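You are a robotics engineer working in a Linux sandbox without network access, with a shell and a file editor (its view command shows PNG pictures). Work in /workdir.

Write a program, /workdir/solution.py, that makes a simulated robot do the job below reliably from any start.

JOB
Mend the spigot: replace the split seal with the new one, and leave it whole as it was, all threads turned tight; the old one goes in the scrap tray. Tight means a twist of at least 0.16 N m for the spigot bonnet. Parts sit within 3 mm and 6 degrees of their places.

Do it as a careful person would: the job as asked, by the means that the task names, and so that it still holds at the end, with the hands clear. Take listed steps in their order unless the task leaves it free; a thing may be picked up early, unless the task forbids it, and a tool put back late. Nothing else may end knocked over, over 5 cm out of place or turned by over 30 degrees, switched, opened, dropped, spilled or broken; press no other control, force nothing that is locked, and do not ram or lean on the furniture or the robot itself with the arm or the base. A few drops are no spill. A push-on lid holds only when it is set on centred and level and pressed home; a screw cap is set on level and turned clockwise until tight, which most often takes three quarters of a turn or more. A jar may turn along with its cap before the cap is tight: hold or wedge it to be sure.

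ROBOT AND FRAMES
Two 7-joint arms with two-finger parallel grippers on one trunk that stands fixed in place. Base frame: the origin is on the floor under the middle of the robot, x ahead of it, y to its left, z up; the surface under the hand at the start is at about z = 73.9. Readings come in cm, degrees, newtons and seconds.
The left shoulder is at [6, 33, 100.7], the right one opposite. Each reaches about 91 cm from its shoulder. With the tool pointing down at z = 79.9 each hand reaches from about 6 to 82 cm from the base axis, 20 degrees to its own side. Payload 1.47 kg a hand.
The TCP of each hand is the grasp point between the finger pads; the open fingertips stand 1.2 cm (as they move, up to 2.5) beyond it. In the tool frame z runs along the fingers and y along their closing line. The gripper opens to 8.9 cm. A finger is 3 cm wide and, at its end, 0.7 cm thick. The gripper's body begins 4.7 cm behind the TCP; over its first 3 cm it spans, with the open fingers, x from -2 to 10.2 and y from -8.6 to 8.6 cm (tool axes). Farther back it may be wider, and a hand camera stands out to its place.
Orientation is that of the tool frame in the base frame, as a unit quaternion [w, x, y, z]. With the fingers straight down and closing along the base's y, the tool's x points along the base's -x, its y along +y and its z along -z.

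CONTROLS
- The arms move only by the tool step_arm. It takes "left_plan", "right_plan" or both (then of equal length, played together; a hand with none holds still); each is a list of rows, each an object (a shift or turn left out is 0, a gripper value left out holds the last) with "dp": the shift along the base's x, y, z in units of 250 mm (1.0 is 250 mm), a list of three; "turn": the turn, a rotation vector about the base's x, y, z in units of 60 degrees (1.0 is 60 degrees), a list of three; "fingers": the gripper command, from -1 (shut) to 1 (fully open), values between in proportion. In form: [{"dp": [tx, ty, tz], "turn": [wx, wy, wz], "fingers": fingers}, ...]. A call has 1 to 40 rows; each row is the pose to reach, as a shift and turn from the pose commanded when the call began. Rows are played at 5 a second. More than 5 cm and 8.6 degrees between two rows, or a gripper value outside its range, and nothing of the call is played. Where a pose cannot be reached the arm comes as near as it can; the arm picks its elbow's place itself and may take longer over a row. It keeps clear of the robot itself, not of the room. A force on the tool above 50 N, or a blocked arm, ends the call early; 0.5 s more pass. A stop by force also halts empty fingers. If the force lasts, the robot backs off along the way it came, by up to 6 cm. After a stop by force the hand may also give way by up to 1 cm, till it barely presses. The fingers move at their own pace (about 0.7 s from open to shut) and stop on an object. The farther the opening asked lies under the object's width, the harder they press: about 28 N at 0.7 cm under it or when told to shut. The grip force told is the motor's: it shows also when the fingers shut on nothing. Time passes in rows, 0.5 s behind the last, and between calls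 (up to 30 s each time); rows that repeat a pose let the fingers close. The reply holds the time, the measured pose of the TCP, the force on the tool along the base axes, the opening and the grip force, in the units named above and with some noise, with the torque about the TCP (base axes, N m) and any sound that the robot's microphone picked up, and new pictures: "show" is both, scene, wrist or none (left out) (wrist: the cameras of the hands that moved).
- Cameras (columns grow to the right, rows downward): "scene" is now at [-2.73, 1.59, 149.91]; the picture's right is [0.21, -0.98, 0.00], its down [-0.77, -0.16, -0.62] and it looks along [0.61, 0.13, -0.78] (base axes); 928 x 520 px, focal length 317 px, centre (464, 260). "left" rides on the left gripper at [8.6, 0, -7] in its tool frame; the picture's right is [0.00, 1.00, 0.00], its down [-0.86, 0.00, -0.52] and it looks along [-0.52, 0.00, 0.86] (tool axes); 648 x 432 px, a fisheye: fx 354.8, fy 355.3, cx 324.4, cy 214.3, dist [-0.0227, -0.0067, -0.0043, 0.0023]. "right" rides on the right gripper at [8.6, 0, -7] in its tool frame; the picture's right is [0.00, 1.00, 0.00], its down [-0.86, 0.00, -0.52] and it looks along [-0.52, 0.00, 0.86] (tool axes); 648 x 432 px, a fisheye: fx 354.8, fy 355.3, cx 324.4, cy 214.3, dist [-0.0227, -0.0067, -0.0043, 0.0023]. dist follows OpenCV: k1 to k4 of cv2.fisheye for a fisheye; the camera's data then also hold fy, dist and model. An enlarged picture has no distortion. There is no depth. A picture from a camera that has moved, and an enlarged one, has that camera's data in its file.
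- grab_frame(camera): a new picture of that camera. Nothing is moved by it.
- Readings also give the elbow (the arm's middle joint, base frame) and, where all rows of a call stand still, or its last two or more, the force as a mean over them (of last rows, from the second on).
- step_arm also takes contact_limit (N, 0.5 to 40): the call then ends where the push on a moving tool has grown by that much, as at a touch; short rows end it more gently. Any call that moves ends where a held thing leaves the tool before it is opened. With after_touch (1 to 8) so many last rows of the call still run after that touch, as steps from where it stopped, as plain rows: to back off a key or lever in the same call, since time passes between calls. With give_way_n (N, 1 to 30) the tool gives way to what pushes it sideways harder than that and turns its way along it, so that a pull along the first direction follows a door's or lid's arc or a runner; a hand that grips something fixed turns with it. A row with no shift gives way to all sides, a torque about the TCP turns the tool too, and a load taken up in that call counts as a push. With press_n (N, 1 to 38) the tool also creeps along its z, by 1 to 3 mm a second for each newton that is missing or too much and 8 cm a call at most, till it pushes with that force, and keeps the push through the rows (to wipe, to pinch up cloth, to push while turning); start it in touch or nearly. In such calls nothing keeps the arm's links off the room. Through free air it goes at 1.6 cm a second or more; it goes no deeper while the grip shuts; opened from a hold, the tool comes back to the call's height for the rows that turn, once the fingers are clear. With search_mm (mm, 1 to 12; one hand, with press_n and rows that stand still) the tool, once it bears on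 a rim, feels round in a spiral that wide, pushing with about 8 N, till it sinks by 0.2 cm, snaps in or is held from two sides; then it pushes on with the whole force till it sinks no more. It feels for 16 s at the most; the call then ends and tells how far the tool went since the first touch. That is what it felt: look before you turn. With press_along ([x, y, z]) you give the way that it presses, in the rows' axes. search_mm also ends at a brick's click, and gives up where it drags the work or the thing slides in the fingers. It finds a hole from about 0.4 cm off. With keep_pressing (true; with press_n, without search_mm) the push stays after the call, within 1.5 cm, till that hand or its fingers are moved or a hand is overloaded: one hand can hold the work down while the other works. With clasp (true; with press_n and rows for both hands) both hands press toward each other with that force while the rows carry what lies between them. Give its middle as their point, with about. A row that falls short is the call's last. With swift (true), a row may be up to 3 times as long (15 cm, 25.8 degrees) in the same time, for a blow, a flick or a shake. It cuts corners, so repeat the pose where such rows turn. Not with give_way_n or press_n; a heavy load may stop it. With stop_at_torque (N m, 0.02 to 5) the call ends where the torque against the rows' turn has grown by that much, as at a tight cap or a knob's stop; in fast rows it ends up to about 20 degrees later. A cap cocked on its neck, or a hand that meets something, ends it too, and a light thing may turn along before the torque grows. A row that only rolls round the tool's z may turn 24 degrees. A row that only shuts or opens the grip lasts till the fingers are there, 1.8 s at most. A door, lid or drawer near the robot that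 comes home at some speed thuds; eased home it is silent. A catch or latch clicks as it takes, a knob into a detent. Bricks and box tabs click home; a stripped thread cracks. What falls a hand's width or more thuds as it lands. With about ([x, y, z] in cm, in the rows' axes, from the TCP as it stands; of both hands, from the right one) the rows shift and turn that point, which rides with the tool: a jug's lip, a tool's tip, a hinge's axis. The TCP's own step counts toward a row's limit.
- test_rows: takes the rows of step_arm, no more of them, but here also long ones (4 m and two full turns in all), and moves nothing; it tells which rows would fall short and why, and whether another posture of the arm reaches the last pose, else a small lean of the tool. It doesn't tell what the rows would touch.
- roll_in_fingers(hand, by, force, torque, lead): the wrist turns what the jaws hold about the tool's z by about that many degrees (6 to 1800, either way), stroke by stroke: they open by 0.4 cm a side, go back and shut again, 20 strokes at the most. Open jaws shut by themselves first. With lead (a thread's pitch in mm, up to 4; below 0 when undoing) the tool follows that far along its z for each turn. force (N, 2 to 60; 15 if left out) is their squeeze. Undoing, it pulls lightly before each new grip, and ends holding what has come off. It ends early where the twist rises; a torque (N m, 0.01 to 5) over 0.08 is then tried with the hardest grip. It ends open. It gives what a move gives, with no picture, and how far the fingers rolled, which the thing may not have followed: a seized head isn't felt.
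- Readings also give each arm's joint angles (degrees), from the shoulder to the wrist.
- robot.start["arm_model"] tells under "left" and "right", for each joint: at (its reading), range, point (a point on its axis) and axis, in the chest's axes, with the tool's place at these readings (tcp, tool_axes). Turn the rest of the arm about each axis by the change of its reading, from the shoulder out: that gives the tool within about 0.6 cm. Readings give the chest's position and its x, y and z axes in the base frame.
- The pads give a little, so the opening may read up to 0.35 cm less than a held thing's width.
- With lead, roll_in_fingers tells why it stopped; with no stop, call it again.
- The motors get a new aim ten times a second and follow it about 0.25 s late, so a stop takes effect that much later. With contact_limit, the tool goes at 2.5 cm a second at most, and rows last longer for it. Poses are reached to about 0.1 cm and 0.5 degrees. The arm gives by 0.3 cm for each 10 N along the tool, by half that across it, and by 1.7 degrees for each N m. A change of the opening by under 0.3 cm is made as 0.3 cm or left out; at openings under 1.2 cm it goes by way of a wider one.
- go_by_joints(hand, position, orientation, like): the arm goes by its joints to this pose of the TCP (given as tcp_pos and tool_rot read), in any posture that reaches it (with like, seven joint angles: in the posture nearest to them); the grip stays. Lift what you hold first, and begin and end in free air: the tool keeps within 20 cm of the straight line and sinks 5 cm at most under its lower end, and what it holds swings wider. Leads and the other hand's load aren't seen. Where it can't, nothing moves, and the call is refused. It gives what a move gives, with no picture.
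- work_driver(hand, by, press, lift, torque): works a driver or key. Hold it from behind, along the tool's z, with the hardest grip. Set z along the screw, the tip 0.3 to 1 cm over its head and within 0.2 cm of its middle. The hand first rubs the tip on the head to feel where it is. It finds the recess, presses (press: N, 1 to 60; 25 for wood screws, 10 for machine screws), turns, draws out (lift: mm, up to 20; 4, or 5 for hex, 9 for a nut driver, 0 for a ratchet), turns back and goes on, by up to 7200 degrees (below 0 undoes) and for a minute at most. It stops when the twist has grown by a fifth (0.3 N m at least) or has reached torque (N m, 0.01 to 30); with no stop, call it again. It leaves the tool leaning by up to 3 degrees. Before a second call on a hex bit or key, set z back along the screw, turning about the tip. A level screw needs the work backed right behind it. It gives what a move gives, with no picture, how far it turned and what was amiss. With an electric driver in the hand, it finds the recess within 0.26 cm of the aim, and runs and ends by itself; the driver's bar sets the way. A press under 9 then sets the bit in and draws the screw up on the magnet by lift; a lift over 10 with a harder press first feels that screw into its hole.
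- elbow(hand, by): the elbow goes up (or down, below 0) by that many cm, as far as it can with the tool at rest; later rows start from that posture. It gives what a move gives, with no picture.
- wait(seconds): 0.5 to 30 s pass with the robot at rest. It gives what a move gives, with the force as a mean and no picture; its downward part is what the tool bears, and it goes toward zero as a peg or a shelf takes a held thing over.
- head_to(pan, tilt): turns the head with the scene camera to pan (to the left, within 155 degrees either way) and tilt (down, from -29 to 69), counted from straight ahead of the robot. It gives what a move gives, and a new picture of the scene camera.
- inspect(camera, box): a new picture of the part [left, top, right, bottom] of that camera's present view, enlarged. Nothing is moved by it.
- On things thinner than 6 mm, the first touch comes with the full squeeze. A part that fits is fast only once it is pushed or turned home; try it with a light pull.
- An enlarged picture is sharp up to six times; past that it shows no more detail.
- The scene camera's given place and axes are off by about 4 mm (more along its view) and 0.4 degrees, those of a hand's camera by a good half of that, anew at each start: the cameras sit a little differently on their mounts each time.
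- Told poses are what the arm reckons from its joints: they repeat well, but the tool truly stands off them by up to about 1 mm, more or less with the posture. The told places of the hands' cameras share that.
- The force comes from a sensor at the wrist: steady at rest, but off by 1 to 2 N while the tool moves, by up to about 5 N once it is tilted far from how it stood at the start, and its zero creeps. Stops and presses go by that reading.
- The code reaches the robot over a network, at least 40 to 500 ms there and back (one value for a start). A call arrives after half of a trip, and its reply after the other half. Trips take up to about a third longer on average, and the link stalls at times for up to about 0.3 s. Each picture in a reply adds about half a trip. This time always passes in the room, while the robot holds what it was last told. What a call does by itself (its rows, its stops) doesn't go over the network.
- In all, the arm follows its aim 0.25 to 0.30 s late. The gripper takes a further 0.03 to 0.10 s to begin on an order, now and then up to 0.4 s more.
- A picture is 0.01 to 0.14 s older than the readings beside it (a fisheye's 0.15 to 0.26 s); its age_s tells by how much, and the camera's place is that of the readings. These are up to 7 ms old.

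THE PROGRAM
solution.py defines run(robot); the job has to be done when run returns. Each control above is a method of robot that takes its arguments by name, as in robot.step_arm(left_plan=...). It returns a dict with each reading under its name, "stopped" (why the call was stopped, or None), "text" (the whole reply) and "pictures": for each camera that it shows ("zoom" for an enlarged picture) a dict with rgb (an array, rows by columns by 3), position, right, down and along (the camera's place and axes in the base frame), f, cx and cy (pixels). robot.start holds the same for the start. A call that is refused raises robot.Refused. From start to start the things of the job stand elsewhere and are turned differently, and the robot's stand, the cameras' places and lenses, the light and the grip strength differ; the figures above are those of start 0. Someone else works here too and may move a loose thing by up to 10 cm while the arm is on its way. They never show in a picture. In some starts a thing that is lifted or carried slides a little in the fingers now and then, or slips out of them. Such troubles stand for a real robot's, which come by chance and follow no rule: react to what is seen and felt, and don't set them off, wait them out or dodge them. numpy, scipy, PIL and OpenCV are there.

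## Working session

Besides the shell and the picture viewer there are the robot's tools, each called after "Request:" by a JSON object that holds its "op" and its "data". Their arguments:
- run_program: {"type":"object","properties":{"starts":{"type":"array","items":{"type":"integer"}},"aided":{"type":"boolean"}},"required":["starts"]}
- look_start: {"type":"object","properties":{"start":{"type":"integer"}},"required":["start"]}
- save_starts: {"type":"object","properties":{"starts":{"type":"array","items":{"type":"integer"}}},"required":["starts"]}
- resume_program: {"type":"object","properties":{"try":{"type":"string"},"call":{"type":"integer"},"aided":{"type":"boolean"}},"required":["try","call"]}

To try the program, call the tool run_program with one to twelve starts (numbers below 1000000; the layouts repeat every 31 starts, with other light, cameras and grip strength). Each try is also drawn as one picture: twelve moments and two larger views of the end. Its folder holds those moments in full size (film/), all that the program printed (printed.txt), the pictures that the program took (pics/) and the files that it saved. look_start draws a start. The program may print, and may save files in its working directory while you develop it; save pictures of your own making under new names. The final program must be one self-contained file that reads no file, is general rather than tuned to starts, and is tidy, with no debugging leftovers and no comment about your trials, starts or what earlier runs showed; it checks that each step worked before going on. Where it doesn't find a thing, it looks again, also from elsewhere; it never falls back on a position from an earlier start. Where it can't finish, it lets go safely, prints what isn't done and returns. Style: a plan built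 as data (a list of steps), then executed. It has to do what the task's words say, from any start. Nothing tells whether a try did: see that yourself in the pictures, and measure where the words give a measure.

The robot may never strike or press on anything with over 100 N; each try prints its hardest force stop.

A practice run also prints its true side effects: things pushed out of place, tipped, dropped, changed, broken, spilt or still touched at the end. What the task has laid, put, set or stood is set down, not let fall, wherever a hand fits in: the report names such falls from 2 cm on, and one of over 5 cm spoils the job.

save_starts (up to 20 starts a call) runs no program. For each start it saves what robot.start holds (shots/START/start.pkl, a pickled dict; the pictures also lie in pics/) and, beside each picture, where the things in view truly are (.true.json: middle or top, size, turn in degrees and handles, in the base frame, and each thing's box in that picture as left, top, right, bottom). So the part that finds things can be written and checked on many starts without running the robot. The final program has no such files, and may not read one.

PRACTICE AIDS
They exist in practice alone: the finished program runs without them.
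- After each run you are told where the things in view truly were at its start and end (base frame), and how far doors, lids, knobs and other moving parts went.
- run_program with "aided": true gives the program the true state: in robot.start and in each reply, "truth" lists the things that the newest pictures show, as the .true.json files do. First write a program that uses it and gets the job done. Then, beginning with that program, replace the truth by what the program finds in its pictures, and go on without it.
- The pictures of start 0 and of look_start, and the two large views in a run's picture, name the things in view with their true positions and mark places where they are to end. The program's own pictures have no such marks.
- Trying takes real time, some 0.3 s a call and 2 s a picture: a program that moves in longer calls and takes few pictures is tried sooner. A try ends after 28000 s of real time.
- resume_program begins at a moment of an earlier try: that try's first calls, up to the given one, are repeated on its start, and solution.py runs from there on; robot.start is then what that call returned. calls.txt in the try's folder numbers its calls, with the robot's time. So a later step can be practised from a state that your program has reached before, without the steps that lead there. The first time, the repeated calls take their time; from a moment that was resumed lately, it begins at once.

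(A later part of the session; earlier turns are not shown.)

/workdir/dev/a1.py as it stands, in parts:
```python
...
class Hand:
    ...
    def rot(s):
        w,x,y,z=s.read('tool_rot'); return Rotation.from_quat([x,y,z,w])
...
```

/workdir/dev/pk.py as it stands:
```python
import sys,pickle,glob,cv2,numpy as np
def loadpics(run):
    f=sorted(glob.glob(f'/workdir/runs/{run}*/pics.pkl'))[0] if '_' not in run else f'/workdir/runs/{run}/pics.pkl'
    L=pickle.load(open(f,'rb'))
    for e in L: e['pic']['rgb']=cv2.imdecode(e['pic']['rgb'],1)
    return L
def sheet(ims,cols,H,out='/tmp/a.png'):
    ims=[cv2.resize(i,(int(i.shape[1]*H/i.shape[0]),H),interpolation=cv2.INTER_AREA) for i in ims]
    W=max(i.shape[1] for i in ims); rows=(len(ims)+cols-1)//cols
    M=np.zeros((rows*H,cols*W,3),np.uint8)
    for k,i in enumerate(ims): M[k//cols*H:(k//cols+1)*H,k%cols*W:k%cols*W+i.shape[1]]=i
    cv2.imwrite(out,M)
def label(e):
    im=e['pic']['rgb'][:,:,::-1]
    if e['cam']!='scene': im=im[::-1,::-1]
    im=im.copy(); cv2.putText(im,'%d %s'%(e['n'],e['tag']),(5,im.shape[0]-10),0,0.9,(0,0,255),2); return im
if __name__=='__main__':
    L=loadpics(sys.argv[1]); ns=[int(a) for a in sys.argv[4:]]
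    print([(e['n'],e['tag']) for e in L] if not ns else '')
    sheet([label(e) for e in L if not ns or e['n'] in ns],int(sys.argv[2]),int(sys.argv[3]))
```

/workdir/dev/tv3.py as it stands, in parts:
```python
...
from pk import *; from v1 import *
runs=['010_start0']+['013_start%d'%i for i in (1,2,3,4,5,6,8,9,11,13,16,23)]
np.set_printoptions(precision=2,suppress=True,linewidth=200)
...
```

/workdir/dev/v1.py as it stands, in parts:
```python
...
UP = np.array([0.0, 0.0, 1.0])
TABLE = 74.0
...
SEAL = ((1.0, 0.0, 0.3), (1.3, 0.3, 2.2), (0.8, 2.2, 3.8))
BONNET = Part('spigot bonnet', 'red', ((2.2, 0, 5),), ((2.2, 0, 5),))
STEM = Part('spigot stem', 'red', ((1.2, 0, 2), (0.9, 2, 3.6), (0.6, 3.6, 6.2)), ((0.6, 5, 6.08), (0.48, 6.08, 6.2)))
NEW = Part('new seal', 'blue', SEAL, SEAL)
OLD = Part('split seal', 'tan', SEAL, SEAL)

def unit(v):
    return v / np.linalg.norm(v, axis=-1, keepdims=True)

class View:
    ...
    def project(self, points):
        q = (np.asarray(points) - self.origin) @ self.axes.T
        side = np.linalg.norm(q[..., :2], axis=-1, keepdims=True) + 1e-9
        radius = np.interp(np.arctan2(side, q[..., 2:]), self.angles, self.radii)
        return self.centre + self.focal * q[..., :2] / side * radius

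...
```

View /tmp/a.png

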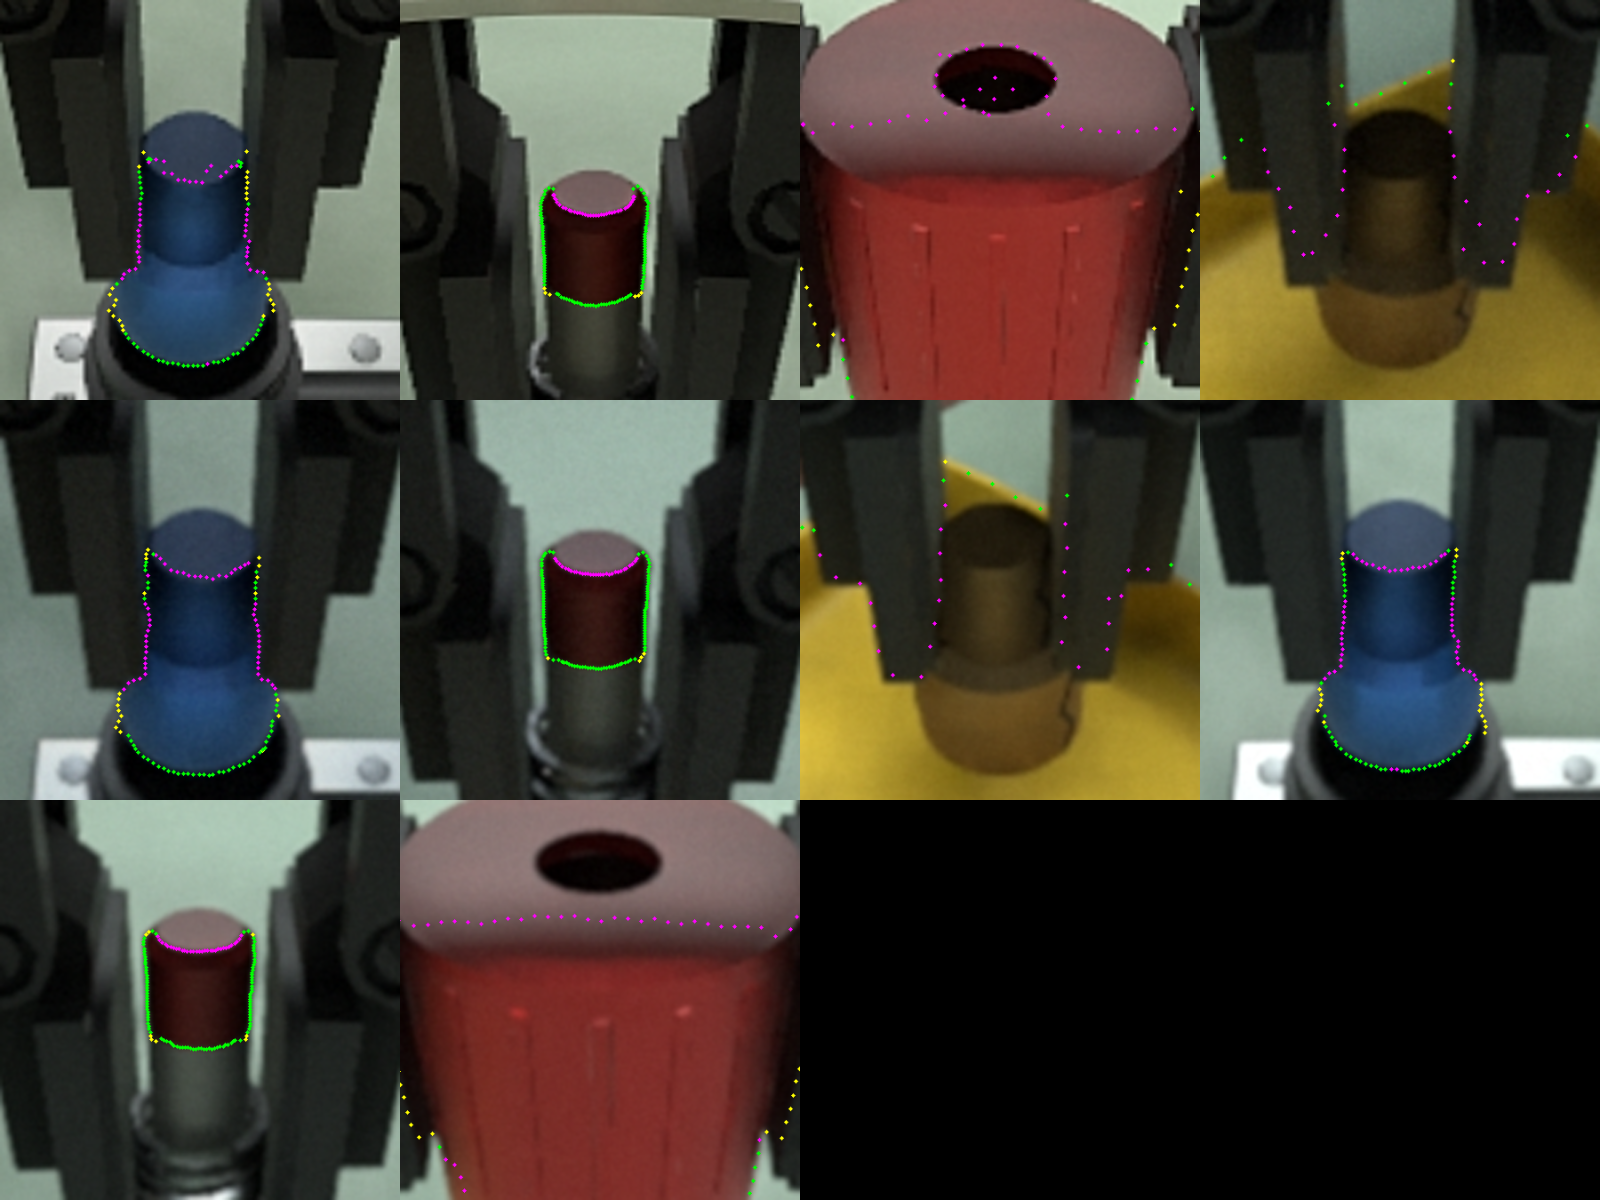

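```bash
cd /workdir && for d in runs/013_start*; do echo "== $d"; grep HELD $d/log.txt | sed -E 's/^([0-9]+) .* o=([0-9.]+) .*HELD \[ *([^]]*)\] tilt ([0-9.]+).*/\1:\2(\3)t\4/' | tr -s ' ' | tr '\n' ' ' | cut -c1-1100; echo; done
```

```text
== runs/013_start1
13:6.48(-0.06 -0.04 1.08)t0 14:4.40(-0.09 -0.03 1.16)t0 15:4.40(-0.11 -0.03 1.12)t1 16:4.40(0. 0.04 1.08)t1 17:4.40(0.01 -0.09 1.1 )t1 18:4.40(0.02 -0.12 1.09)t1 19:4.40(0.04 -0.06 1.12)t1 20:6.87(0.03 -0.04 1.12)t0 25:1.81(0.01 -0.05 1.48)t0 26:1.81(0.05 -0.06 1.49)t1 27:1.81(-0.01 -0.05 1.51)t0 28:1.81(0.02 -0.07 1.55)t0 29:4.28(0.02 -0.07 1.55)t0 34:1.53(-0.07 -0.01 3.21)t1 35:1.53(0. 0.02 3.19)t1 36:1.53(-0.1 0.02 3.29)t1 37:1.53(0.06 0.09 3.26)t23 38:1.53(0.07 0.04 3.25)t23 39:1.53(-0.02 0.07 3.26)t23 40:1.53(0.01 0.09 3.28)t23 41:4.00(0.73 0.1 3.79)t0 51:1.53(0.05 -0.01 3.17)t1 52:1.53(0.04 -0. 3.19)t1 53:1.53(0. -0.07 3.22)t1 54:1.53(0.1 -0.03 3.24)t1 55:1.53(-0.03 -0.02 3.21)t1 56:1.53(-0.03 -0.01 3.2 )t1 57:4.00(-0.02 -0.03 3.19)t0 68:1.81(0.01 -0.09 1.69)t0 69:1.81(0.02 -0.08 1.67)t0 70:1.81(-0.02 -0.03 1.63)t0 71:1.81(-0.01 -0.04 1.66)t0 72:3.96(-0.01 -0.04 1.66)t0 79:4.40(-0.01 -0.04 0.94)t0 80:4.40(-0.07 -0. 0.99)t0 81:4.40(0.01 -0.06 0.94)t0 82:4.40(-0.02 -0.07 0.94)t0 83:6.48(-0.06 0. 1.15)t0 84:6.57(0.05 -0.06 1.11)t0 

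== runs/013_start11
13:6.47(-0.01 -0.01 1.07)t0 14:4.41(-0.01 -0.04 1.16)t1 15:4.41(-0.11 -0.01 1.14)t0 16:4.41(-0.05 0.04 1.15)t0 17:4.41(-0.05 -0.02 1.11)t0 18:4.41(0.03 0.05 1.13)t0 19:4.41(-0. -0.05 1.12)t0 20:6.89(-0.01 -0.05 1.12)t0 25:1.78(0.02 0.04 1.57)t0 26:1.78(0.02 -0.04 1.58)t0 27:1.78(-0. 0.03 1.54)t1 28:1.78(0.01 0.02 1.57)t0 29:4.27(0. 0.02 1.57)t0 34:1.50(0.07 -0. 3.2 )t0 35:1.50(0.06 -0.04 3.22)t2 36:1.50(0.06 -0.04 3.22)t2 37:1.50(0.01 -0. 3.23)t2 38:1.50(0.02 0.05 3.15)t2 39:1.50(0.1 0.06 3.27)t1 40:1.50(0.07 -0.01 3.24)t2 41:3.99(0.09 0.13 3.24)t0 51:1.50(0.04 0.03 3.17)t1 52:1.50(0.06 -0.04 3.22)t1 53:1.50(0.08 -0.02 3.21)t1 54:1.50(0.06 -0.02 3.23)t1 55:1.50(-0.04 0.03 3.14)t1 56:1.50(-0.04 0.04 3.19)t1 57:3.99(-0.04 0.04 3.19)t1 68:1.78(0.08 -0.05 1.67)t0 69:1.78(0.06 0.04 1.63)t0 70:1.78(-0. 0.04 1.66)t0 71:1.78(0.03 0.02 1.65)t0 72:3.95(0.02 0.02 1.65)t0 79:4.41(-0.04 -0.04 0.95)t0 80:4.41(-0.02 -0.02 0.91)t1 81:4.41(-0.02 -0.04 0.97)t1 82:4.41(-0.05 -0. 0.92)t0 83:6.47(0.01 -0.01 1.04)t0 84:6.54(0.03 -0.02 1. )t0 

== runs/013_start13
13:6.48(0.03 -0.01 1.05)t0 14:4.40(0.01 0.03 1.09)t0 15:4.40(-0.04 0. 1.13)t0 16:4.40(-0.08 0.05 1.16)t0 17:1.60(0.4 0.02 16.08)t0 18:0.00(0.37 -0. 16.47)t0 19:0.00(0.37 -0. 16.47)t0 20:8.88(0.43 0.09 18.5 )t0 21:8.88(-0.02 0.04 18.52)t0 22:8.88(-1.000e-02 -3.000e-02 1.253e+01)t0 23:8.88(-5.000e-02 1.000e-02 1.847e+01)t0 24:8.88(0.11 -0.03 12.47)t0 

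== runs/013_start16
13:6.47(0.03 0.02 1.06)t0 14:4.40(-0.02 -0.02 1.05)t0 15:4.40(0. -0. 1.06)t0 16:4.40(-0.05 -0.06 1.08)t1 17:4.40(-0. -0.05 1.02)t1 18:4.40(0.02 0.05 1.07)t1 19:4.40(-0.02 0.04 1.05)t0 20:6.89(-0.02 0.04 1.05)t0 25:1.79(0.02 -0.04 1.65)t0 26:1.79(0.06 -0.01 1.69)t0 27:1.79(0.04 -0.02 1.61)t0 28:1.79(0.06 0. 1.68)t0 29:4.28(0.06 0. 1.68)t0 34:1.51(0.03 -0.03 3.26)t0 35:1.51(-0.06 0.01 3.26)t0 36:1.51(-0.06 0.01 3.26)t0 37:1.51(-0.01 0.01 3.3 )t0 38:1.51(0.01 0.03 3.28)t0 39:1.51(-0. 0. 3.26)t0 40:1.51(-0.04 -0.01 3.27)t0 41:4.00(-0.04 -0. 3.28)t0 53:1.57(-0.08 0.02 3.21)t1 54:1.57(-0.09 0.01 3.19)t2 55:1.57(-0.08 0.03 3.16)t2 56:1.57(-0.06 0.08 3.16)t2 57:1.57(-0.06 0.06 3.13)t1 58:1.51(-0.06 0.05 3.18)t0 59:4.00(-0.08 0.07 3.18)t0 70:1.79(-0.07 0.01 1.62)t0 71:1.79(-0.12 0.02 1.64)t1 72:1.79(-0.07 -0.01 1.63)t0 73:1.79(-0.1 0.04 1.64)t0 74:3.95(-0.1 0.05 1.64)t0 81:4.40(0.03 0.02 0.95)t0 82:4.40(0.05 -0.03 0.98)t0 83:4.40(-0.01 -0.03 0.97)t0 84:4.40(0. 0. 0.95)t0 85:6.47(0.01 -0.02 1.25)t0 86:6.55(0.01 0.01 1.25)t0 

== runs/013_start2
13:6.52(0.07 -0.01 0.96)t0 14:4.40(-0.01 0.02 1.09)t0 15:4.40(0.03 0.01 1.09)t0 16:4.36(-0.09 -0.04 1.02)t0 17:4.36(-0.09 0. 1.04)t0 18:4.36(-0.1 0.05 1.04)t0 19:4.36(-0.1 0.06 1. )t1 20:6.88(-0.1 0.06 1. )t0 25:1.80(-0.13 -0.01 1.62)t0 26:0.00(7.67 -12.12 16.04)t98 27:0.00(6.86 -12.01 16.03)t98 28:0.00(6.86 -12.01 16.03)t98 29:8.84(6.79 -12.06 20.07)t98 30:8.84(0.16 -0.17 19.97)t98 31:8.84(-0.13 0.03 14.07)t98 32:8.84(-0.04 0.25 19.92)t98 33:8.84(0.02 -0.05 14. )t98 

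== runs/013_start23
13:6.47(-0.02 0.04 0.85)t0 14:4.39(0.01 0.06 0.87)t1 15:4.39(0. 0.08 0.8 )t1 16:4.39(0.03 -0.03 0.82)t1 17:4.39(0.07 0.07 0.91)t1 18:4.39(0.03 -0.02 0.81)t1 19:4.39(-0. -0.04 0.82)t0 20:6.86(-0. -0.04 0.82)t0 25:1.82(-0.04 -0. 1.63)t1 26:1.82(-0.03 0.01 1.66)t0 27:1.82(0.05 0.04 1.62)t0 28:1.82(0.03 0. 1.6 )t0 29:4.29(0.03 0. 1.61)t0 34:1.52(-0.01 -0.03 3.13)t1 35:1.52(0.07 0. 3.17)t1 36:1.52(0.07 -0.1 3.17)t1 37:1.52(0.03 -0.07 3.12)t22 38:1.52(0.06 -0.09 3.13)t22 39:1.52(0.12 -0.06 3.1 )t22 40:1.52(0.01 -0.1 3.12)t22 41:3.99(0.72 -0.03 3.62)t0 51:1.52(0. -0.05 3.21)t1 52:1.52(0.01 0.01 3.23)t1 53:1.52(-0.02 0. 3.25)t1 54:1.52(-0. -0.04 3.3 )t1 55:1.52(0.02 -0.01 3.25)t1 56:1.52(0.01 -0.02 3.24)t0 57:3.99(-0.08 -0.04 3.24)t0 68:1.82(-0.1 0.04 1.63)t0 69:1.82(-0.07 -0. 1.61)t0 70:1.82(0.03 0.01 1.67)t0 71:1.82(-0.01 0.02 1.66)t0 72:3.96(-0.05 0.01 1.65)t0 79:4.39(0.01 -0.01 0.88)t0 80:4.39(-0. -0.04 0.85)t0 81:4.39(-0.03 -0.03 0.8 )t0 82:4.39(-0.04 -0.02 0.84)t0 83:6.47(0.07 0.02 0.76)t0 84:6.57(-0.09 -0.02 0.86)t0 

== runs/013_start3
15:6.47(0.07 -0.01 0.95)t0 16:4.39(-0.01 -0.03 1.02)t1 17:4.39(-0.02 0.04 1.01)t0 18:4.39(0.01 0.04 1.06)t1 19:4.39(-0.02 0.04 1.03)t1 20:4.39(0.05 -0.07 1.03)t1 21:4.39(0.01 -0.02 1.01)t1 22:6.89(0.01 -0.02 1.02)t0 27:1.79(0.05 0.01 1.62)t0 28:1.79(0.09 -0. 1.65)t0 29:1.79(0.02 -0.03 1.59)t0 30:1.79(0.05 -0.02 1.6 )t0 31:4.29(0.06 -0.02 1.6 )t0 36:1.51(0.08 0.01 3.19)t0 37:1.51(0.03 0.04 3.12)t1 38:1.51(0.03 0.04 3.12)t1 39:1.51(0.01 0.01 3.12)t0 40:1.51(0.02 0.01 3.11)t0 41:1.51(-0.01 -0. 3.13)t1 42:1.51(-0.01 -0. 3.16)t1 43:4.00(-0.01 -0. 3.16)t0 53:1.51(-0.02 0.04 3.16)t1 54:1.51(-0.07 -0.03 3.13)t1 55:1.51(-0.06 0.06 3.18)t1 56:1.51(0.01 0.03 3.16)t1 57:1.51(-0.01 0.04 3.13)t1 58:1.51(-0.01 0.06 3.2 )t1 59:4.00(-0.01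 0.04 3.18)t1 70:1.79(0.06 -0.02 1.55)t1 71:1.79(0.01 -0.02 1.61)t0 72:1.79(0.02 0.02 1.61)t0 73:1.79(0.01 0.02 1.61)t0 74:3.95(0.01 -0.08 1.61)t1 81:4.39(0.02 -0.05 0.95)t1 82:0.00(-5.87 3.75 16.75)t0 83:0.00(-5.88 3.77 16.74)t0 84:0.00(-5.88 3.77 16.74)t0 85:8.89(-5.85 3.78 18.54)t0 86:8.89(1.000e-02 2.000e-02 1.845e+01)t0 87:8.84(-0.05 -0.17 16.56)t0 88:8.89(-0.12

== runs/013_start4
13:6.47(-0.01 0.02 1.05)t0 14:4.40(-0.02 0.08 1.01)t1 15:4.40(0.01 0.07 0.95)t1 16:4.40(0.05 -0.03 1.02)t1 17:4.40(0.01 0.01 0.96)t1 18:4.40(-0.05 0.01 0.95)t1 19:4.40(0.02 0.03 0.99)t0 20:6.88(0.02 0.03 0.99)t0 25:1.81(0.08 -0.02 1.65)t0 26:1.81(0.06 0.01 1.62)t1 27:1.81(0.02 0.02 1.69)t1 28:1.81(0.02 -0.04 1.69)t1 29:4.29(0.02 -0.1 1.7 )t0 34:1.52(-0.02 0.01 3.27)t0 35:1.52(0.04 0.03 3.25)t1 36:1.52(0.04 0.03 3.25)t1 37:1.52(0.03 0.05 3.28)t0 38:1.52(0.06 -0.06 3.29)t0 39:1.52(0.02 -0.08 3.25)t0 40:1.52(0.07 -0.07 3.25)t0 41:4.00(0.07 -0.07 3.25)t0 51:1.52(-0.12 0.02 3.15)t1 52:1.52(-0.05 -0. 3.17)t1 53:1.52(-0.04 0.01 3.1 )t1 54:1.52(-0.05 -0. 3.18)t1 55:1.52(-0.09 0.06 3.13)t1 56:1.52(-0.09 0.06 3.14)t1 57:4.00(-0.09 0.03 3.12)t1 68:1.81(0.04 0.03 1.64)t0 69:1.81(0.02 0.01 1.63)t1 70:1.81(0.07 -0.01 1.54)t0 71:1.81(0.07 0.02 1.56)t0 72:3.96(0.06 -0.08 1.56)t1 79:4.40(-0.03 -0.02 0.92)t0 80:4.40(-0.02 -0.04 0.97)t0 81:4.40(-0.04 0.01 0.93)t0 82:0.00(21.88 -16.19 15.96)t0 

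== runs/013_start5
13:6.47(-0.02 -0.01 1.02)t0 14:4.40(0.04 0.01 1.06)t0 15:4.40(0.02 0.02 0.99)t0 16:4.40(0.04 0.01 1.06)t1 17:4.40(0.04 -0. 1. )t0 18:4.40(0.03 -0.01 1.07)t0 19:4.40(0. 0.04 1.03)t0 20:6.88(0. 0.05 1.03)t0 25:1.81(0.09 -0.02 1.6 )t0 26:1.81(0.12 -0.01 1.62)t0 27:1.81(0.1 0.03 1.55)t0 28:1.81(0.14 -0.03 1.59)t0 29:4.29(0.14 -0.03 1.59)t0 34:1.52(-0.03 0.07 3.15)t1 35:1.55(0.08 0.03 3.25)t4 36:1.55(0.08 0.03 3.25)t4 37:1.55(0.05 -0.01 3.25)t3 38:1.55(0.04 -0. 3.25)t4 39:1.55(0.07 0.02 3.2 )t3 40:1.52(0.08 -0.03 3.27)t3 41:4.00(0.08 -0.03 3.27)t0 51:1.52(-0.03 -0.06 3.2 )t0 52:1.52(-0.08 0.02 3.3 )t0 53:1.52(-0.05 0.05 3.28)t0 54:1.52(-0.05 0.06 3.28)t0 55:1.52(-0.11 0.02 3.24)t0 56:1.52(-0.12 0.04 3.21)t0 57:4.00(-0.15 0.09 3.13)t0 68:1.81(-0.01 -0.03 1.62)t0 69:1.81(0.05 0.04 1.56)t1 70:1.81(-0. 0.03 1.58)t0 71:1.81(-0. 0.04 1.58)t0 72:3.96(-0. 0.04 1.58)t0 79:4.40(-0.02 0.03 0.99)t0 80:4.40(-0.01 -0.01 1.05)t0 81:4.40(-0.05 0.02 1.03)t0 82:4.40(-0.02 0.03 0.99)t0 83:6.47(-0.02 -0.02 1.15)t0 84:6.47(0.05 0.01 1.12)t0 

== runs/013_start6
13:6.47(0.05 -0. 0.91)t0 14:4.41(-0.02 0.04 0.98)t1 15:4.41(-0.03 0.04 1.01)t0 16:4.41(-0.07 0.04 0.96)t0 17:4.41(-0.02 0.05 1.02)t1 18:4.41(-0.05 0.06 0.92)t1 19:4.41(0. -0.03 0.97)t1 20:6.86(0. -0.03 0.97)t0 25:1.79(0.06 0.08 1.61)t1 26:1.79(0.05 -0.02 1.58)t0 27:1.79(0.09 -0.01 1.63)t0 28:1.79(0.11 0.03 1.6 )t0 29:4.29(0.11 0.03 1.6 )t0 34:1.52(0.02 -0.03 3.2 )t0 35:1.56(0.08 -0.03 3.38)t4 36:1.56(0.08 -0.03 3.38)t4 37:1.56(-0.01 -0.1 3.35)t5 38:1.56(-0. -0.1 3.37)t5 39:1.56(0.03 -0.03 3.39)t5 40:1.56(-0. 0. 3.36)t4 41:4.06(0.14 -0.15 3.47)t0 51:1.52(0.11 -0.07 3.17)t2 52:1.52(0.11 0.02 3.23)t1 53:1.52(0.14 -0.04 3.19)t2 54:1.52(0.08 -0.03 3.26)t2 55:1.52(0.15 0.07 3.22)t3 56:1.52(0.09 0.04 3.19)t1 57:4.02(0.09 0.04 3.18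)t1 68:1.79(-0.08 0.04 1.69)t1 69:1.79(-0.04 0.02 1.69)t0 70:1.79(-0.12 0.02 1.69)t0 71:1.79(-0.08 -0.07 1.74)t0 72:3.98(-0.08 -0.07 1.74)t1 79:4.41(-0.1 -0.01 0.91)t0 80:4.41(-0.13 0.01 0.93)t0 81:4.41(-0.1 0.01 0.88)t0 82:4.41(-0.05 0.03 0.89)t0 83:6.47(-0.01 0.01 0.85)t0 84:6.51(-0.04 0.01 0.89)t0 

== runs/013_start8
13:6.49(0.01 -0. 1.06)t0 14:4.40(-0.07 0.05 1.05)t0 15:4.40(-0.02 0. 1.13)t0 16:4.40(0.02 0.02 1.08)t1 17:4.40(-0.05 0.04 1.15)t1 18:4.40(-0.08 -0.03 1.08)t0 19:4.40(-0.01 0.01 1.08)t0 20:6.89(-0.01 0.01 1.08)t0 25:1.80(0.06 0.01 1.63)t0 26:1.80(0.04 -0.04 1.54)t1 27:1.80(0.02 0.01 1.61)t0 28:1.80(-0. -0.05 1.62)t0 29:4.29(-0. -0.05 1.62)t0 34:1.52(-0.03 0.01 3.16)t0 35:1.52(-0.04 0.02 3.24)t0 36:1.52(-0.04 0.02 3.24)t0 37:1.52(-0.03 -0.02 3.19)t1 38:1.52(-0.02 -0.01 3.2 )t1 39:1.52(-0.03 -0.06 3.19)t0 40:1.52(0.02 0.03 3.21)t0 41:4.00(0.03 0.02 3.21)t0 51:0.00(1.31 -0.4 11.11)t0 

== runs/013_start9
13:6.47(-0.04 -0.04 0.93)t0 14:4.40(-0.02 0.05 0.86)t0 15:4.40(0.02 -0.02 0.87)t0 16:4.40(0.03 0.07 0.94)t0 17:4.40(0.06 0.04 0.93)t0 18:4.40(0.09 -0.02 0.94)t0 19:4.40(0.04 0.03 0.89)t0 20:6.88(0.04 0.03 0.89)t0 25:1.81(0.14 -0.03 1.64)t0 26:1.81(0.07 -0.03 1.58)t0 27:1.81(0.11 -0.06 1.57)t0 28:1.81(0.08 -0.03 1.6 )t0 29:4.29(0.08 -0.03 1.59)t0 34:1.52(0.05 -0.01 3.21)t1 35:1.52(0.02 0.03 3.22)t1 36:1.52(0.02 0.03 3.22)t1 37:1.52(0.04 0.01 3.25)t22 38:1.52(0.05 0.04 3.24)t22 39:1.52(0.05 0.04 3.21)t22 40:1.52(0.02 0.05 3.21)t22 41:4.00(0.74 0.01 3.71)t0 51:1.52(-0.08 0. 3.22)t1 52:1.52(-0.04 0.01 3.27)t1 53:1.52(-0.02 -0.03 3.28)t1 54:1.52(-0.01 -0.06 3.24)t1 55:1.52(-0.07 -0. 3.28)t0 56:1.52(-0.04 0.05 3.22)t0 57:4.00(-0.04 0.03 3.21)t0 68:1.81(-0.01 -0.07 1.53)t0 69:1.81(-0.06 -0.04 1.6 )t0 70:1.81(-0.07 0.02 1.58)t0 71:1.81(-0.06 0.03 1.57)t0 72:3.96(-0.06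 0.03 1.57)t0 79:4.40(-0.09 -0.04 0.99)t0 80:4.40(0.02 -0.03 0.89)t0 81:4.40(-0.06 0.02 0.93)t0 82:4.40(-0.02 -0.01 0.91)t0 83:6.47(-0.09 -0.05 1.03)t0 84:6.55(0.11 -0.02 1.03)t0 
```

```bash
cd /workdir && cat > dev/v2.py <<'E'
from dataclasses import dataclass
import cv2
import numpy as np
from scipy.spatial.transform import Rotation
from v1 import View as View1, unit, UP, TABLE

@dataclass(frozen=True)
class Part:
    name: str
    colour: str
    shape: tuple
    rims: tuple

SEAL = ((1.0, 0.0, 0.3), (1.3, 0.3, 2.2), (0.8, 2.2, 3.8))
SEAL_RIMS = ((1.0, 0.0), (1.3, 0.3), (1.3, 2.2), (0.8, 2.2), (0.8, 3.8))
BONNET = Part('spigot bonnet', 'red', ((2.2, 0, 5),), ((2.2, 0), (1.75, 0), (2.2, 5), (0.7, 5)))
STEM = Part('spigot stem', 'red', ((1.2, 0, 2), (0.9, 2, 3.6), (0.6, 3.6, 6.2)), ((1.2, 0), (1.2, 2), (0.6, 5), (0.48, 6.2)))
NEW = Part('new seal', 'blue', SEAL, SEAL_RIMS)
OLD = Part('split seal', 'tan', SEAL, SEAL_RIMS)

@dataclass
class Pose:
    base: np.ndarray
    axis: np.ndarray
    def at(self, h):
        return self.base + np.multiply.outer(h, self.axis)

class View(View1):
    def __init__(self, picture, shift=(0, 0, 0), tcp=None, rot=None, opening=9):
        super().__init__(picture, shift)
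        self.smooth = cv2.GaussianBlur(self.rgb, (0, 0), 0.8)
        self.tcp, self.rot, self.opening = tcp, rot, opening
    def sample(self, image, pixels):
        return cv2.remap(image, pixels.astype(np.float32), None, cv2.INTER_LINEAR, borderMode=cv2.BORDER_REPLICATE)

def edges(view, part, pose):
    eye = view.origin - pose.base
    out = eye - (eye @ pose.axis) * pose.axis
    u = unit(out); v = np.cross(pose.axis, u)
    def radial(a): return np.multiply.outer(np.cos(a), u) + np.multiply.outer(np.sin(a), v)
    points, tangents = [], []
    for r, z in part.rims:
        a = np.linspace(0, 2 * np.pi, int(16 + 20 * r), endpoint=False)
        points.append(pose.at(z) + r * radial(a)); tangents.append(radial(a + np.pi / 2))
    for r, low, high in part.shape:
        z = np.arange(low + 0.15, high - 0.1, 0.25)
        for sign in (-1, 1):
            points.append(pose.at(z) + r * radial(sign * np.arccos(min(r / np.linalg.norm(out), 1))))
            tangents.append(np.tile(pose.axis, (len(z), 1)))
    points, tangents = np.concatenate(points), np.concatenate(tangents)
    sight = points[:, None] + np.arange(0.1, 7, 0.1)[:, None] * unit(view.origin - points)[:, None]
    z = (sight - pose.base) @ pose.axis
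    r = np.linalg.norm(sight - pose.at(z), axis=-1)
    hidden = np.any([(r < radius - 0.02) & (z > low + 0.01) & (z < high - 0.01) for radius, low, high in part.shape], axis=(0, 2))
    if view.tcp is not None:
        x, y, z = np.moveaxis((sight - view.tcp) @ view.rot.as_matrix(), -1, 0)
        hidden |= ((abs(x) < 1.55) & (abs(abs(y) - view.opening / 2 - 0.6) < 0.7) & (z < 2.55)).any(1)
    return points[~hidden], tangents[~hidden]

def moved(pose, twist, pivot):
    turn = Rotation.from_rotvec(twist[3:], degrees=True)
    return Pose(pivot + turn.apply(pose.base - pivot) + twist[:3], turn.apply(pose.axis))

S0=8; PRIOR=0.02
def fit(view, part, pose, freedoms, pivot=None):
    freedoms = np.array(freedoms, float)
    pivot = pose.at(2.0) if pivot is None else pivot
    start, total = pose, np.zeros(len(freedoms))
    for scale in (1, 0.3, 0.1):
        points, tangents = edges(view, part, pose)
        pixels = view.project(points)
        normals = unit(view.project(points + 0.02 * tangents) - pixels)[:, ::-1] * [-1, 1]
        flow = freedoms[:, None, :3] + np.cross(np.radians(freedoms[:, None, 3:]), points - pivot)
        across = ((view.project(points + 0.01 * flow) - pixels) * normals).sum(-1) * 100
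        reach = abs(across).max(1) * scale
        half = int(4 * reach.sum()) + 4
        profile = view.sample(view.smooth, pixels[:, None] + np.arange(-half - 2, half + 3)[:, None] / 4 * normals[:, None])
        slope = np.linalg.norm(profile[:, 4:] - profile[:, :-4], axis=-1)
        strength = slope / (slope + S0)
        steps = np.stack(np.meshgrid(*[np.linspace(-scale, scale, 2 * int(np.clip(r / 1.5, 5, 14)) + 1) for r in reach]), -1).reshape(-1, len(reach))
        scores = strength[np.arange(len(points)), (4 * steps @ across + half + 0.5).astype(int)].mean(1)
        best = np.argmax(scores - PRIOR * ((total + steps) ** 2).sum(1))
        total += steps[best]
        pose = moved(start, total @ freedoms, pivot)
    return pose, scores[best], total @ freedoms
E
cat > dev/tv4.py <<'E'
import sys,time; sys.path.insert(0,'dev')
from pk import *; from v2 import *
runs=['010_start0']+['013_start%d'%i for i in (1,2,3,4,5,6,8,9,11,13,16,23)]
np.set_printoptions(precision=2,suppress=True,linewidth=200)
P={p.name:p for p in (BONNET,STEM,NEW,OLD)}
out={}; ims=[]; rng=np.random.default_rng(0)
def mk(e,sh=(0,0,0)):
    w,x,y,z=e['quat']; return View(e['pic'],sh,e['pos'],Rotation.from_quat([x,y,z,w]),e['opening'])
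def draw(v,p,pose):
    pts,_=edges(v,p,pose); o=v.project(pts); c=o.mean(0).astype(int)-75; c[1]=min(c[1],432-150)
    im=cv2.resize((255*(v.rgb[c[1]:c[1]+150,c[0]:c[0]+150,::-1]/255)**0.7).astype(np.uint8),None,fx=3,fy=3,interpolation=cv2.INTER_CUBIC)
    for pp in o: cv2.circle(im,tuple(((pp-c+0.5)*3-0.5).round().astype(int).tolist()),1,(0,255,255),-1)
    ims.append(im[::-1,::-1])
Z=np.zeros(3); tt=[]
for r in runs:
    L=loadpics(r); C=[e for e in L if e['tag']=='calib']
    T=[t for t in C[0]['truth'] if t['name']=='spigot bonnet'][0]; base=np.array(T['centre'])*[1,1,0]+[0,0,81.87]
    A=[];B=[];S=[]
    WH=Part('b','red',BONNET.shape+((0.6,5,7.1),),((2.2,0),(2.2,5),(0.6,5.93),(0.48,7.13)))
    for e in C:
        v=mk(e); p,s,_=fit(v,WH,Pose(base,UP),[[*(0.6*v.axes[0]),0,0,0],[*(0.6*v.axes[1]),0,0,0],[*(1.2*v.axes[2]),0,0,0]])
        A.append(np.c_[v.axes[:,:2],-np.eye(3)]*[[1],[1],[0.2]]); B.append(v.axes@(p.base-base)*[1,1,0.2]); S.append(s)
    x=np.linalg.lstsq(np.vstack(A),np.concatenate(B),rcond=None)[0]; sh=x[2:]
    print(r,x,np.array(S),(np.vstack(A)@x-np.concatenate(B))*10)
    if r==runs[1]: draw(v,WH,p)
    for e in L:
        if e['cam']!='left' or e['tag'] not in('held','pick','put'): continue
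        v=mk(e,sh); Rt=v.rot
        for t in e['truth']:
            p=P.get(t['name'])
            if not p or t['tilt']>2: continue
            c=np.array(t['centre']); h=p.shape[-1][2]; b0=c-[0,0,h/2]; held=e['held']==p.name
            if not held and (np.linalg.norm((c-e['pos'])[:2])>1.5 or b0[2]>74.5): continue
            ex,ey=Rt.apply([1,0,0]),Rt.apply([0,1,0])
            if held:
                p0=Pose(b0-((b0-e['pos'])@ey)*ey,UP)
                p0=moved(p0,np.r_[rng.normal()*0.15*ex+rng.normal()*0.2*UP,rng.normal()*3*ey],e['pos']-UP)
                t0=time.time(); q,s,_=fit(v,p,p0,[[*(0.6*ex),0,0,0],[*(1.0*UP),0,0,0],[0,0,0,*(15*ey)],[*(0.1*ey),0,0,0]][:3],e['pos']-UP); tt.append(time.time()-t0)
                out.setdefault((p.name,'held'),[]).append([(q.base-b0)@ex,(q.base-b0)@UP,np.degrees(q.axis@ex),s])
                if r in runs[1:7:4] and e['n'] in [k['n'] for k in L if k['held']==p.name and k['cam']=='left'][-2:-1]: draw(v,p,q)
            else:
                p0=Pose(b0+rng.normal(size=3)*[0.2,0.2,0],UP)
                q,s,_=fit(v,p,p0,[[0.6,0,0,0,0,0],[0,0.6,0,0,0,0]])
                out.setdefault((p.name,'low' if e['pos'][2]<81 else 'high'),[]).append([(q.base-b0)@ex,(q.base-b0)@ey,s])
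                if r==runs[5] and e['tag']=='pick': draw(v,p,q)
for k,a in sorted(out.items()):
    a=np.array(a); print(k,len(a),'mean',a.mean(0),'sd',a.std(0),'max',abs(a).max(0),'minfit',a[:,-1].min().round(2))
print(np.mean(tt)); sheet(ims,5,400)
E
python3 dev/tv4.py
```

```text
010_start0 [-0.02 -0.05  0.13 -0.08  0.31] [0.72 0.77 0.74 0.74] [ 0.15 -0.16  0.1  -0.11 -0.06 -0.14 -0.08  0.04 -0.01  0.05  0.18  0.04]
013_start1 [-0.    0.04  0.14  0.2  -0.45] [0.69 0.77 0.74 0.74] [ 0.24  0.34 -0.05 -0.08 -0.14 -0.07  0.24 -0.04  0.08 -0.4  -0.16  0.05]
013_start2 [ 0.11 -0.02  0.27 -0.02  0.03] [0.71 0.78 0.77 0.76] [ 0.11  0.09 -0.06  0.01  0.01 -0.02  0.07 -0.15 -0.01 -0.19  0.05  0.1 ]
013_start3 [-0.03  0.03  0.11 -0.11 -0.1 ] [0.68 0.71 0.72 0.69] [-0.03 -0.1  -0.06  0.04  0.13 -0.09 -0.03 -0.14  0.13  0.02  0.11  0.02]
013_start4 [ 0.   -0.07  0.1  -0.04  0.27] [0.7  0.75 0.77 0.74] [ 0.22 -0.02  0.02 -0.14 -0.17 -0.13 -0.04  0.08  0.06 -0.05  0.11  0.06]
013_start5 [ 0.01  0.03 -0.02 -0.25  0.13] [0.68 0.74 0.72 0.71] [-0.01 -0.35 -0.04 -0.13  0.22  0.07  0.01 -0.07  0.02  0.12  0.2  -0.04]
013_start6 [-0.02  0.04 -0.17  0.07 -0.15] [0.71 0.77 0.74 0.74] [ 0.18 -0.27 -0.04 -0.2   0.18  0.01  0.12 -0.15 -0.03 -0.1   0.24  0.06]
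013_start8 [-0.04 -0.    0.03  0.02  0.22] [0.71 0.77 0.75 0.74] [-0.02  0.01 -0.14  0.02  0.12  0.06  0.07 -0.13 -0.05 -0.08  0.    0.13]
013_start9 [-0.03 -0.    0.3   0.15 -0.26] [0.68 0.76 0.73 0.72] [-0.18 -0.58  0.11 -0.22  0.46 -0.13  0.12  0.04 -0.07  0.28  0.08  0.09]
013_start11 [ 0.02  0.05  0.09 -0.14  0.04] [0.7  0.75 0.72 0.71] [-0.15 -0.09 -0.03  0.06  0.13 -0.03 -0.03 -0.03  0.03  0.12 -0.01  0.03]
013_start13 [ 0.03 -0.03  0.07 -0.06  0.05] [0.69 0.75 0.76 0.72] [ 0.67 -0.13  0.05 -0.34 -0.21 -0.14  0.04 -0.17  0.02 -0.38  0.51  0.07]
013_start16 [ 0.04 -0.03  0.01  0.12  0.35] [0.67 0.75 0.71 0.72] [ 0.12 -0.11  0.01 -0.01 -0.1  -0.11 -0.18 -0.   -0.05  0.07  0.22  0.16]
013_start23 [-0.03 -0.07 -0.02 -0.12  0.45] [0.67 0.75 0.72 0.69] [-0.03 -0.78  0.2  -0.43  0.32 -0.18  0.03  0.25 -0.08  0.43  0.22  0.06]
('new seal', 'held') 31 mean [-0.31 -0.46 -1.27  0.62] sd [0.16 0.2  2.46 0.05] max [0.49 0.69 4.76 0.67] minfit 0.42
('new seal', 'high') 11 mean [0.03 0.05 0.68] sd [0.07 0.06 0.03] max [0.15 0.15 0.71] minfit 0.6
('new seal', 'low') 10 mean [-0.01  0.03  0.56] sd [0.08 0.05 0.05] max [0.14 0.13 0.64] minfit 0.49
('spigot bonnet', 'held') 57 mean [-0.08 -0.09  0.02  0.65] sd [0.07 0.06 0.46 0.08] max [0.21 0.24 1.36 0.79] minfit 0.2
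('spigot bonnet', 'high') 22 mean [0.02 0.01 0.78] sd [0.06 0.06 0.02] max [0.15 0.13 0.81] minfit 0.74
('spigot bonnet', 'low') 10 mean [0.08 0.03 0.64] sd [0.1  0.05 0.04] max [0.25 0.11 0.69] minfit 0.57
('spigot stem', 'held') 64 mean [-0.06 -0.05 -0.05  0.68] sd [0.22 0.19 2.69 0.05] max [ 1.6   1.28 14.9   0.77] minfit 0.53
('spigot stem', 'high') 21 mean [-0.01  0.03  0.68] sd [0.08 0.07 0.02] max [0.19 0.14 0.71] minfit 0.65
('spigot stem', 'low') 10 mean [0.06 0.05 0.65] sd [0.09 0.05 0.03] max [0.25 0.13 0.7 ] minfit 0.61
('split seal', 'held') 27 mean [-0.39 -0.45  1.43  0.58] sd [0.05 0.06 1.02 0.04] max [0.51 0.55 3.34 0.63] minfit 0.5
('split seal', 'high') 8 mean [0.   0.03 0.65] sd [0.05 0.09 0.02] max [0.1  0.17 0.68] minfit 0.62
0.016085367628981946
```

View /tmp/a.png

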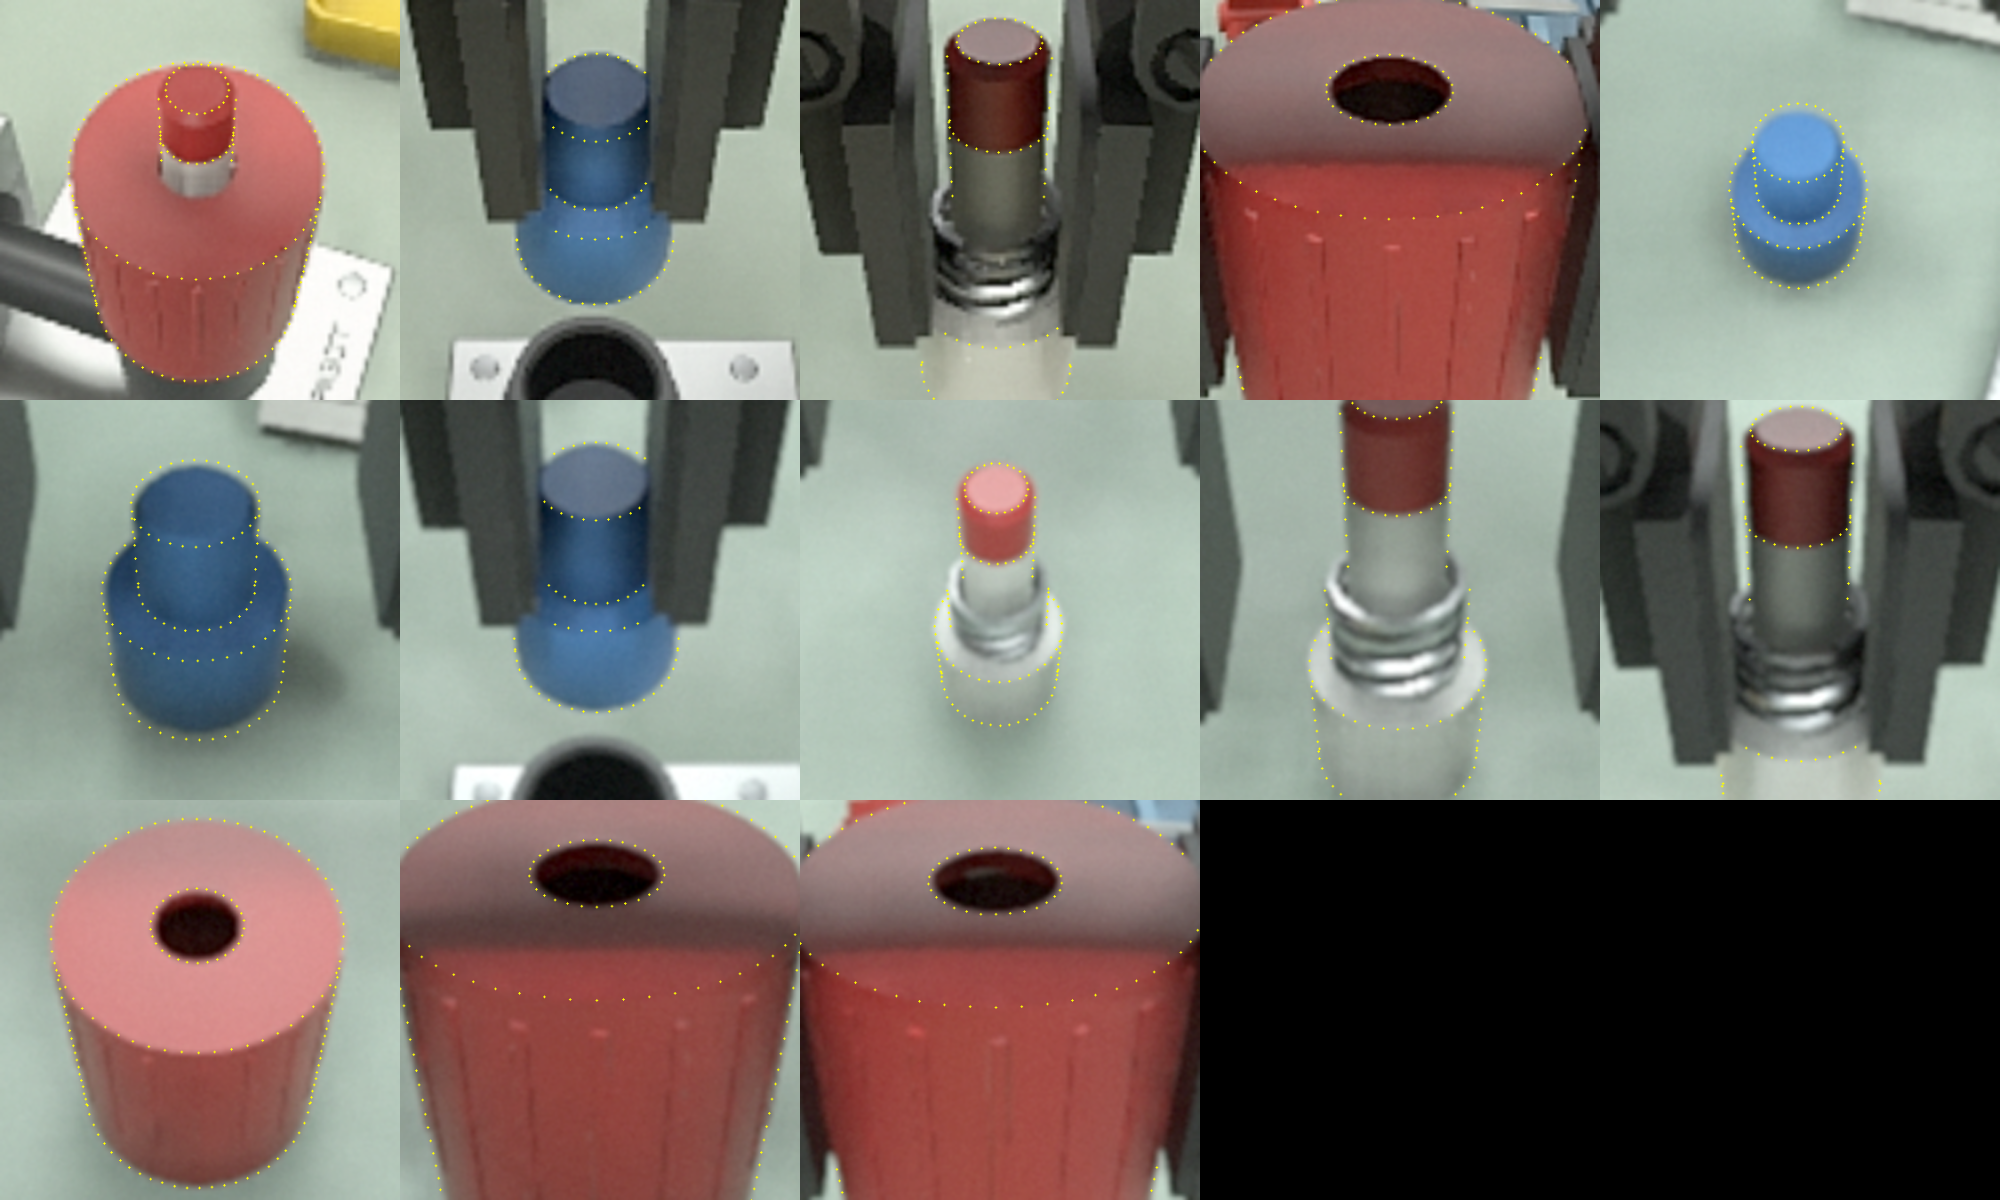

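```bash
cd /workdir && cat > dev/tv5.py <<'E'
import sys,time; sys.path.insert(0,'dev')
from pk import *; from v2 import *
import v2
runs=['010_start0']+['013_start%d'%i for i in (1,2,3,4,5,6,8,9,11,13,16,23)]
np.set_printoptions(precision=2,suppress=True,linewidth=200)
def mk(e,sh=(0,0,0)):
    w,x,y,z=e['quat']; return View(e['pic'],sh,e['pos'],Rotation.from_quat([x,y,z,w]),e['opening'])
D={}
for r in runs:
    L=loadpics(r); C=[e for e in L if e['tag']=='calib']
    T=[t for t in C[0]['truth'] if t['name']=='spigot bonnet'][0]; base=np.array(T['centre'])*[1,1,0]+[0,0,81.87]
    A=[];B=[]
    WH=Part('b','red',BONNET.shape+((0.6,5,7.1),),((2.2,0),(2.2,5),(0.6,5.93),(0.48,7.13)))
    for e in C:
        v=mk(e); p,s,_=fit(v,WH,Pose(base,UP),[[*(0.6*v.axes[0]),0,0,0],[*(0.6*v.axes[1]),0,0,0],[*(1.2*v.axes[2]),0,0,0]])
        A.append(np.c_[v.axes[:,:2],-np.eye(3)]*[[1],[1],[0.2]]); B.append(v.axes@(p.base-base)*[1,1,0.2])
    sh=np.linalg.lstsq(np.vstack(A),np.concatenate(B),rcond=None)[0][2:]
    for e in L:
        if e['cam']!='left' or e['tag'] not in('pick','put'): continue
        for t in e['truth']:
            if t['name'] in('new seal','spigot stem','spigot bonnet') and t['tilt']<1 and np.linalg.norm((t['centre']-e['pos'])[:2])<1.5 and t['centre'][2]<78 and e['pos'][2]<87:
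                D.setdefault(t['name'],[]).append((mk(e,sh),Pose(np.array([*t['centre'][:2],74.0]),UP)))
def opt(name,make,x):
    x=np.array(x,float)
    def sc(x): return np.mean([fit(v,make(*x),p,[[0.3,0,0,0,0,0],[0,0.3,0,0,0,0]])[1] for v,p in D[name]])
    best=sc(x); print(name,len(D[name]),x,round(best,3))
    for step in (0.06,0.03,0.015):
        for rep in range(2):
            for i in range(len(x)):
                for d in (-step,step):
                    y=x.copy(); y[i]+=d; s=sc(y)
                    if s>best+1e-4: best,x=s,y; break
    print('  ->',x.round(3).tolist(),round(best,3))
opt('new seal',lambda r0,c,r1,z1,r2,z2:Part('','',((r0,0,c),(r1,c,z1),(r2,z1,z2)),((r0,0),(r1,c),(r1,z1),(r2,z1),(r2,z2))),[1,0.3,1.25,2.2,0.75,3.8])
opt('spigot bonnet',lambda r,h,q:Part('','',((r,0,h),),((r,0),(r,h),(q,h))),[2.2,5,0.66])
opt('spigot stem',lambda r0,z0,r1,zt,r2,z2:Part('','',((r0,0,z0),(0.9,z0,3.6),(r1,3.6,z2)),((r0,0),(r0,z0),(r1,zt),(r2,z2))),[1.2,2,0.6,5,0.48,6.2])
E
python3 dev/tv5.py
```

```text
new seal 21 [1.   0.3  1.25 2.2  0.75 3.8 ] 0.653
  -> [1.105, 0.375, 1.265, 2.14, 0.75, 3.785] 0.664
spigot bonnet 20 [2.2  5.   0.66] 0.717
  -> [2.185, 4.94, 0.66] 0.748
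spigot stem 20 [1.2  2.   0.6  5.   0.48 6.2 ] 0.666
  -> [1.185, 1.97, 0.585, 4.97, 0.45, 6.17] 0.677
```

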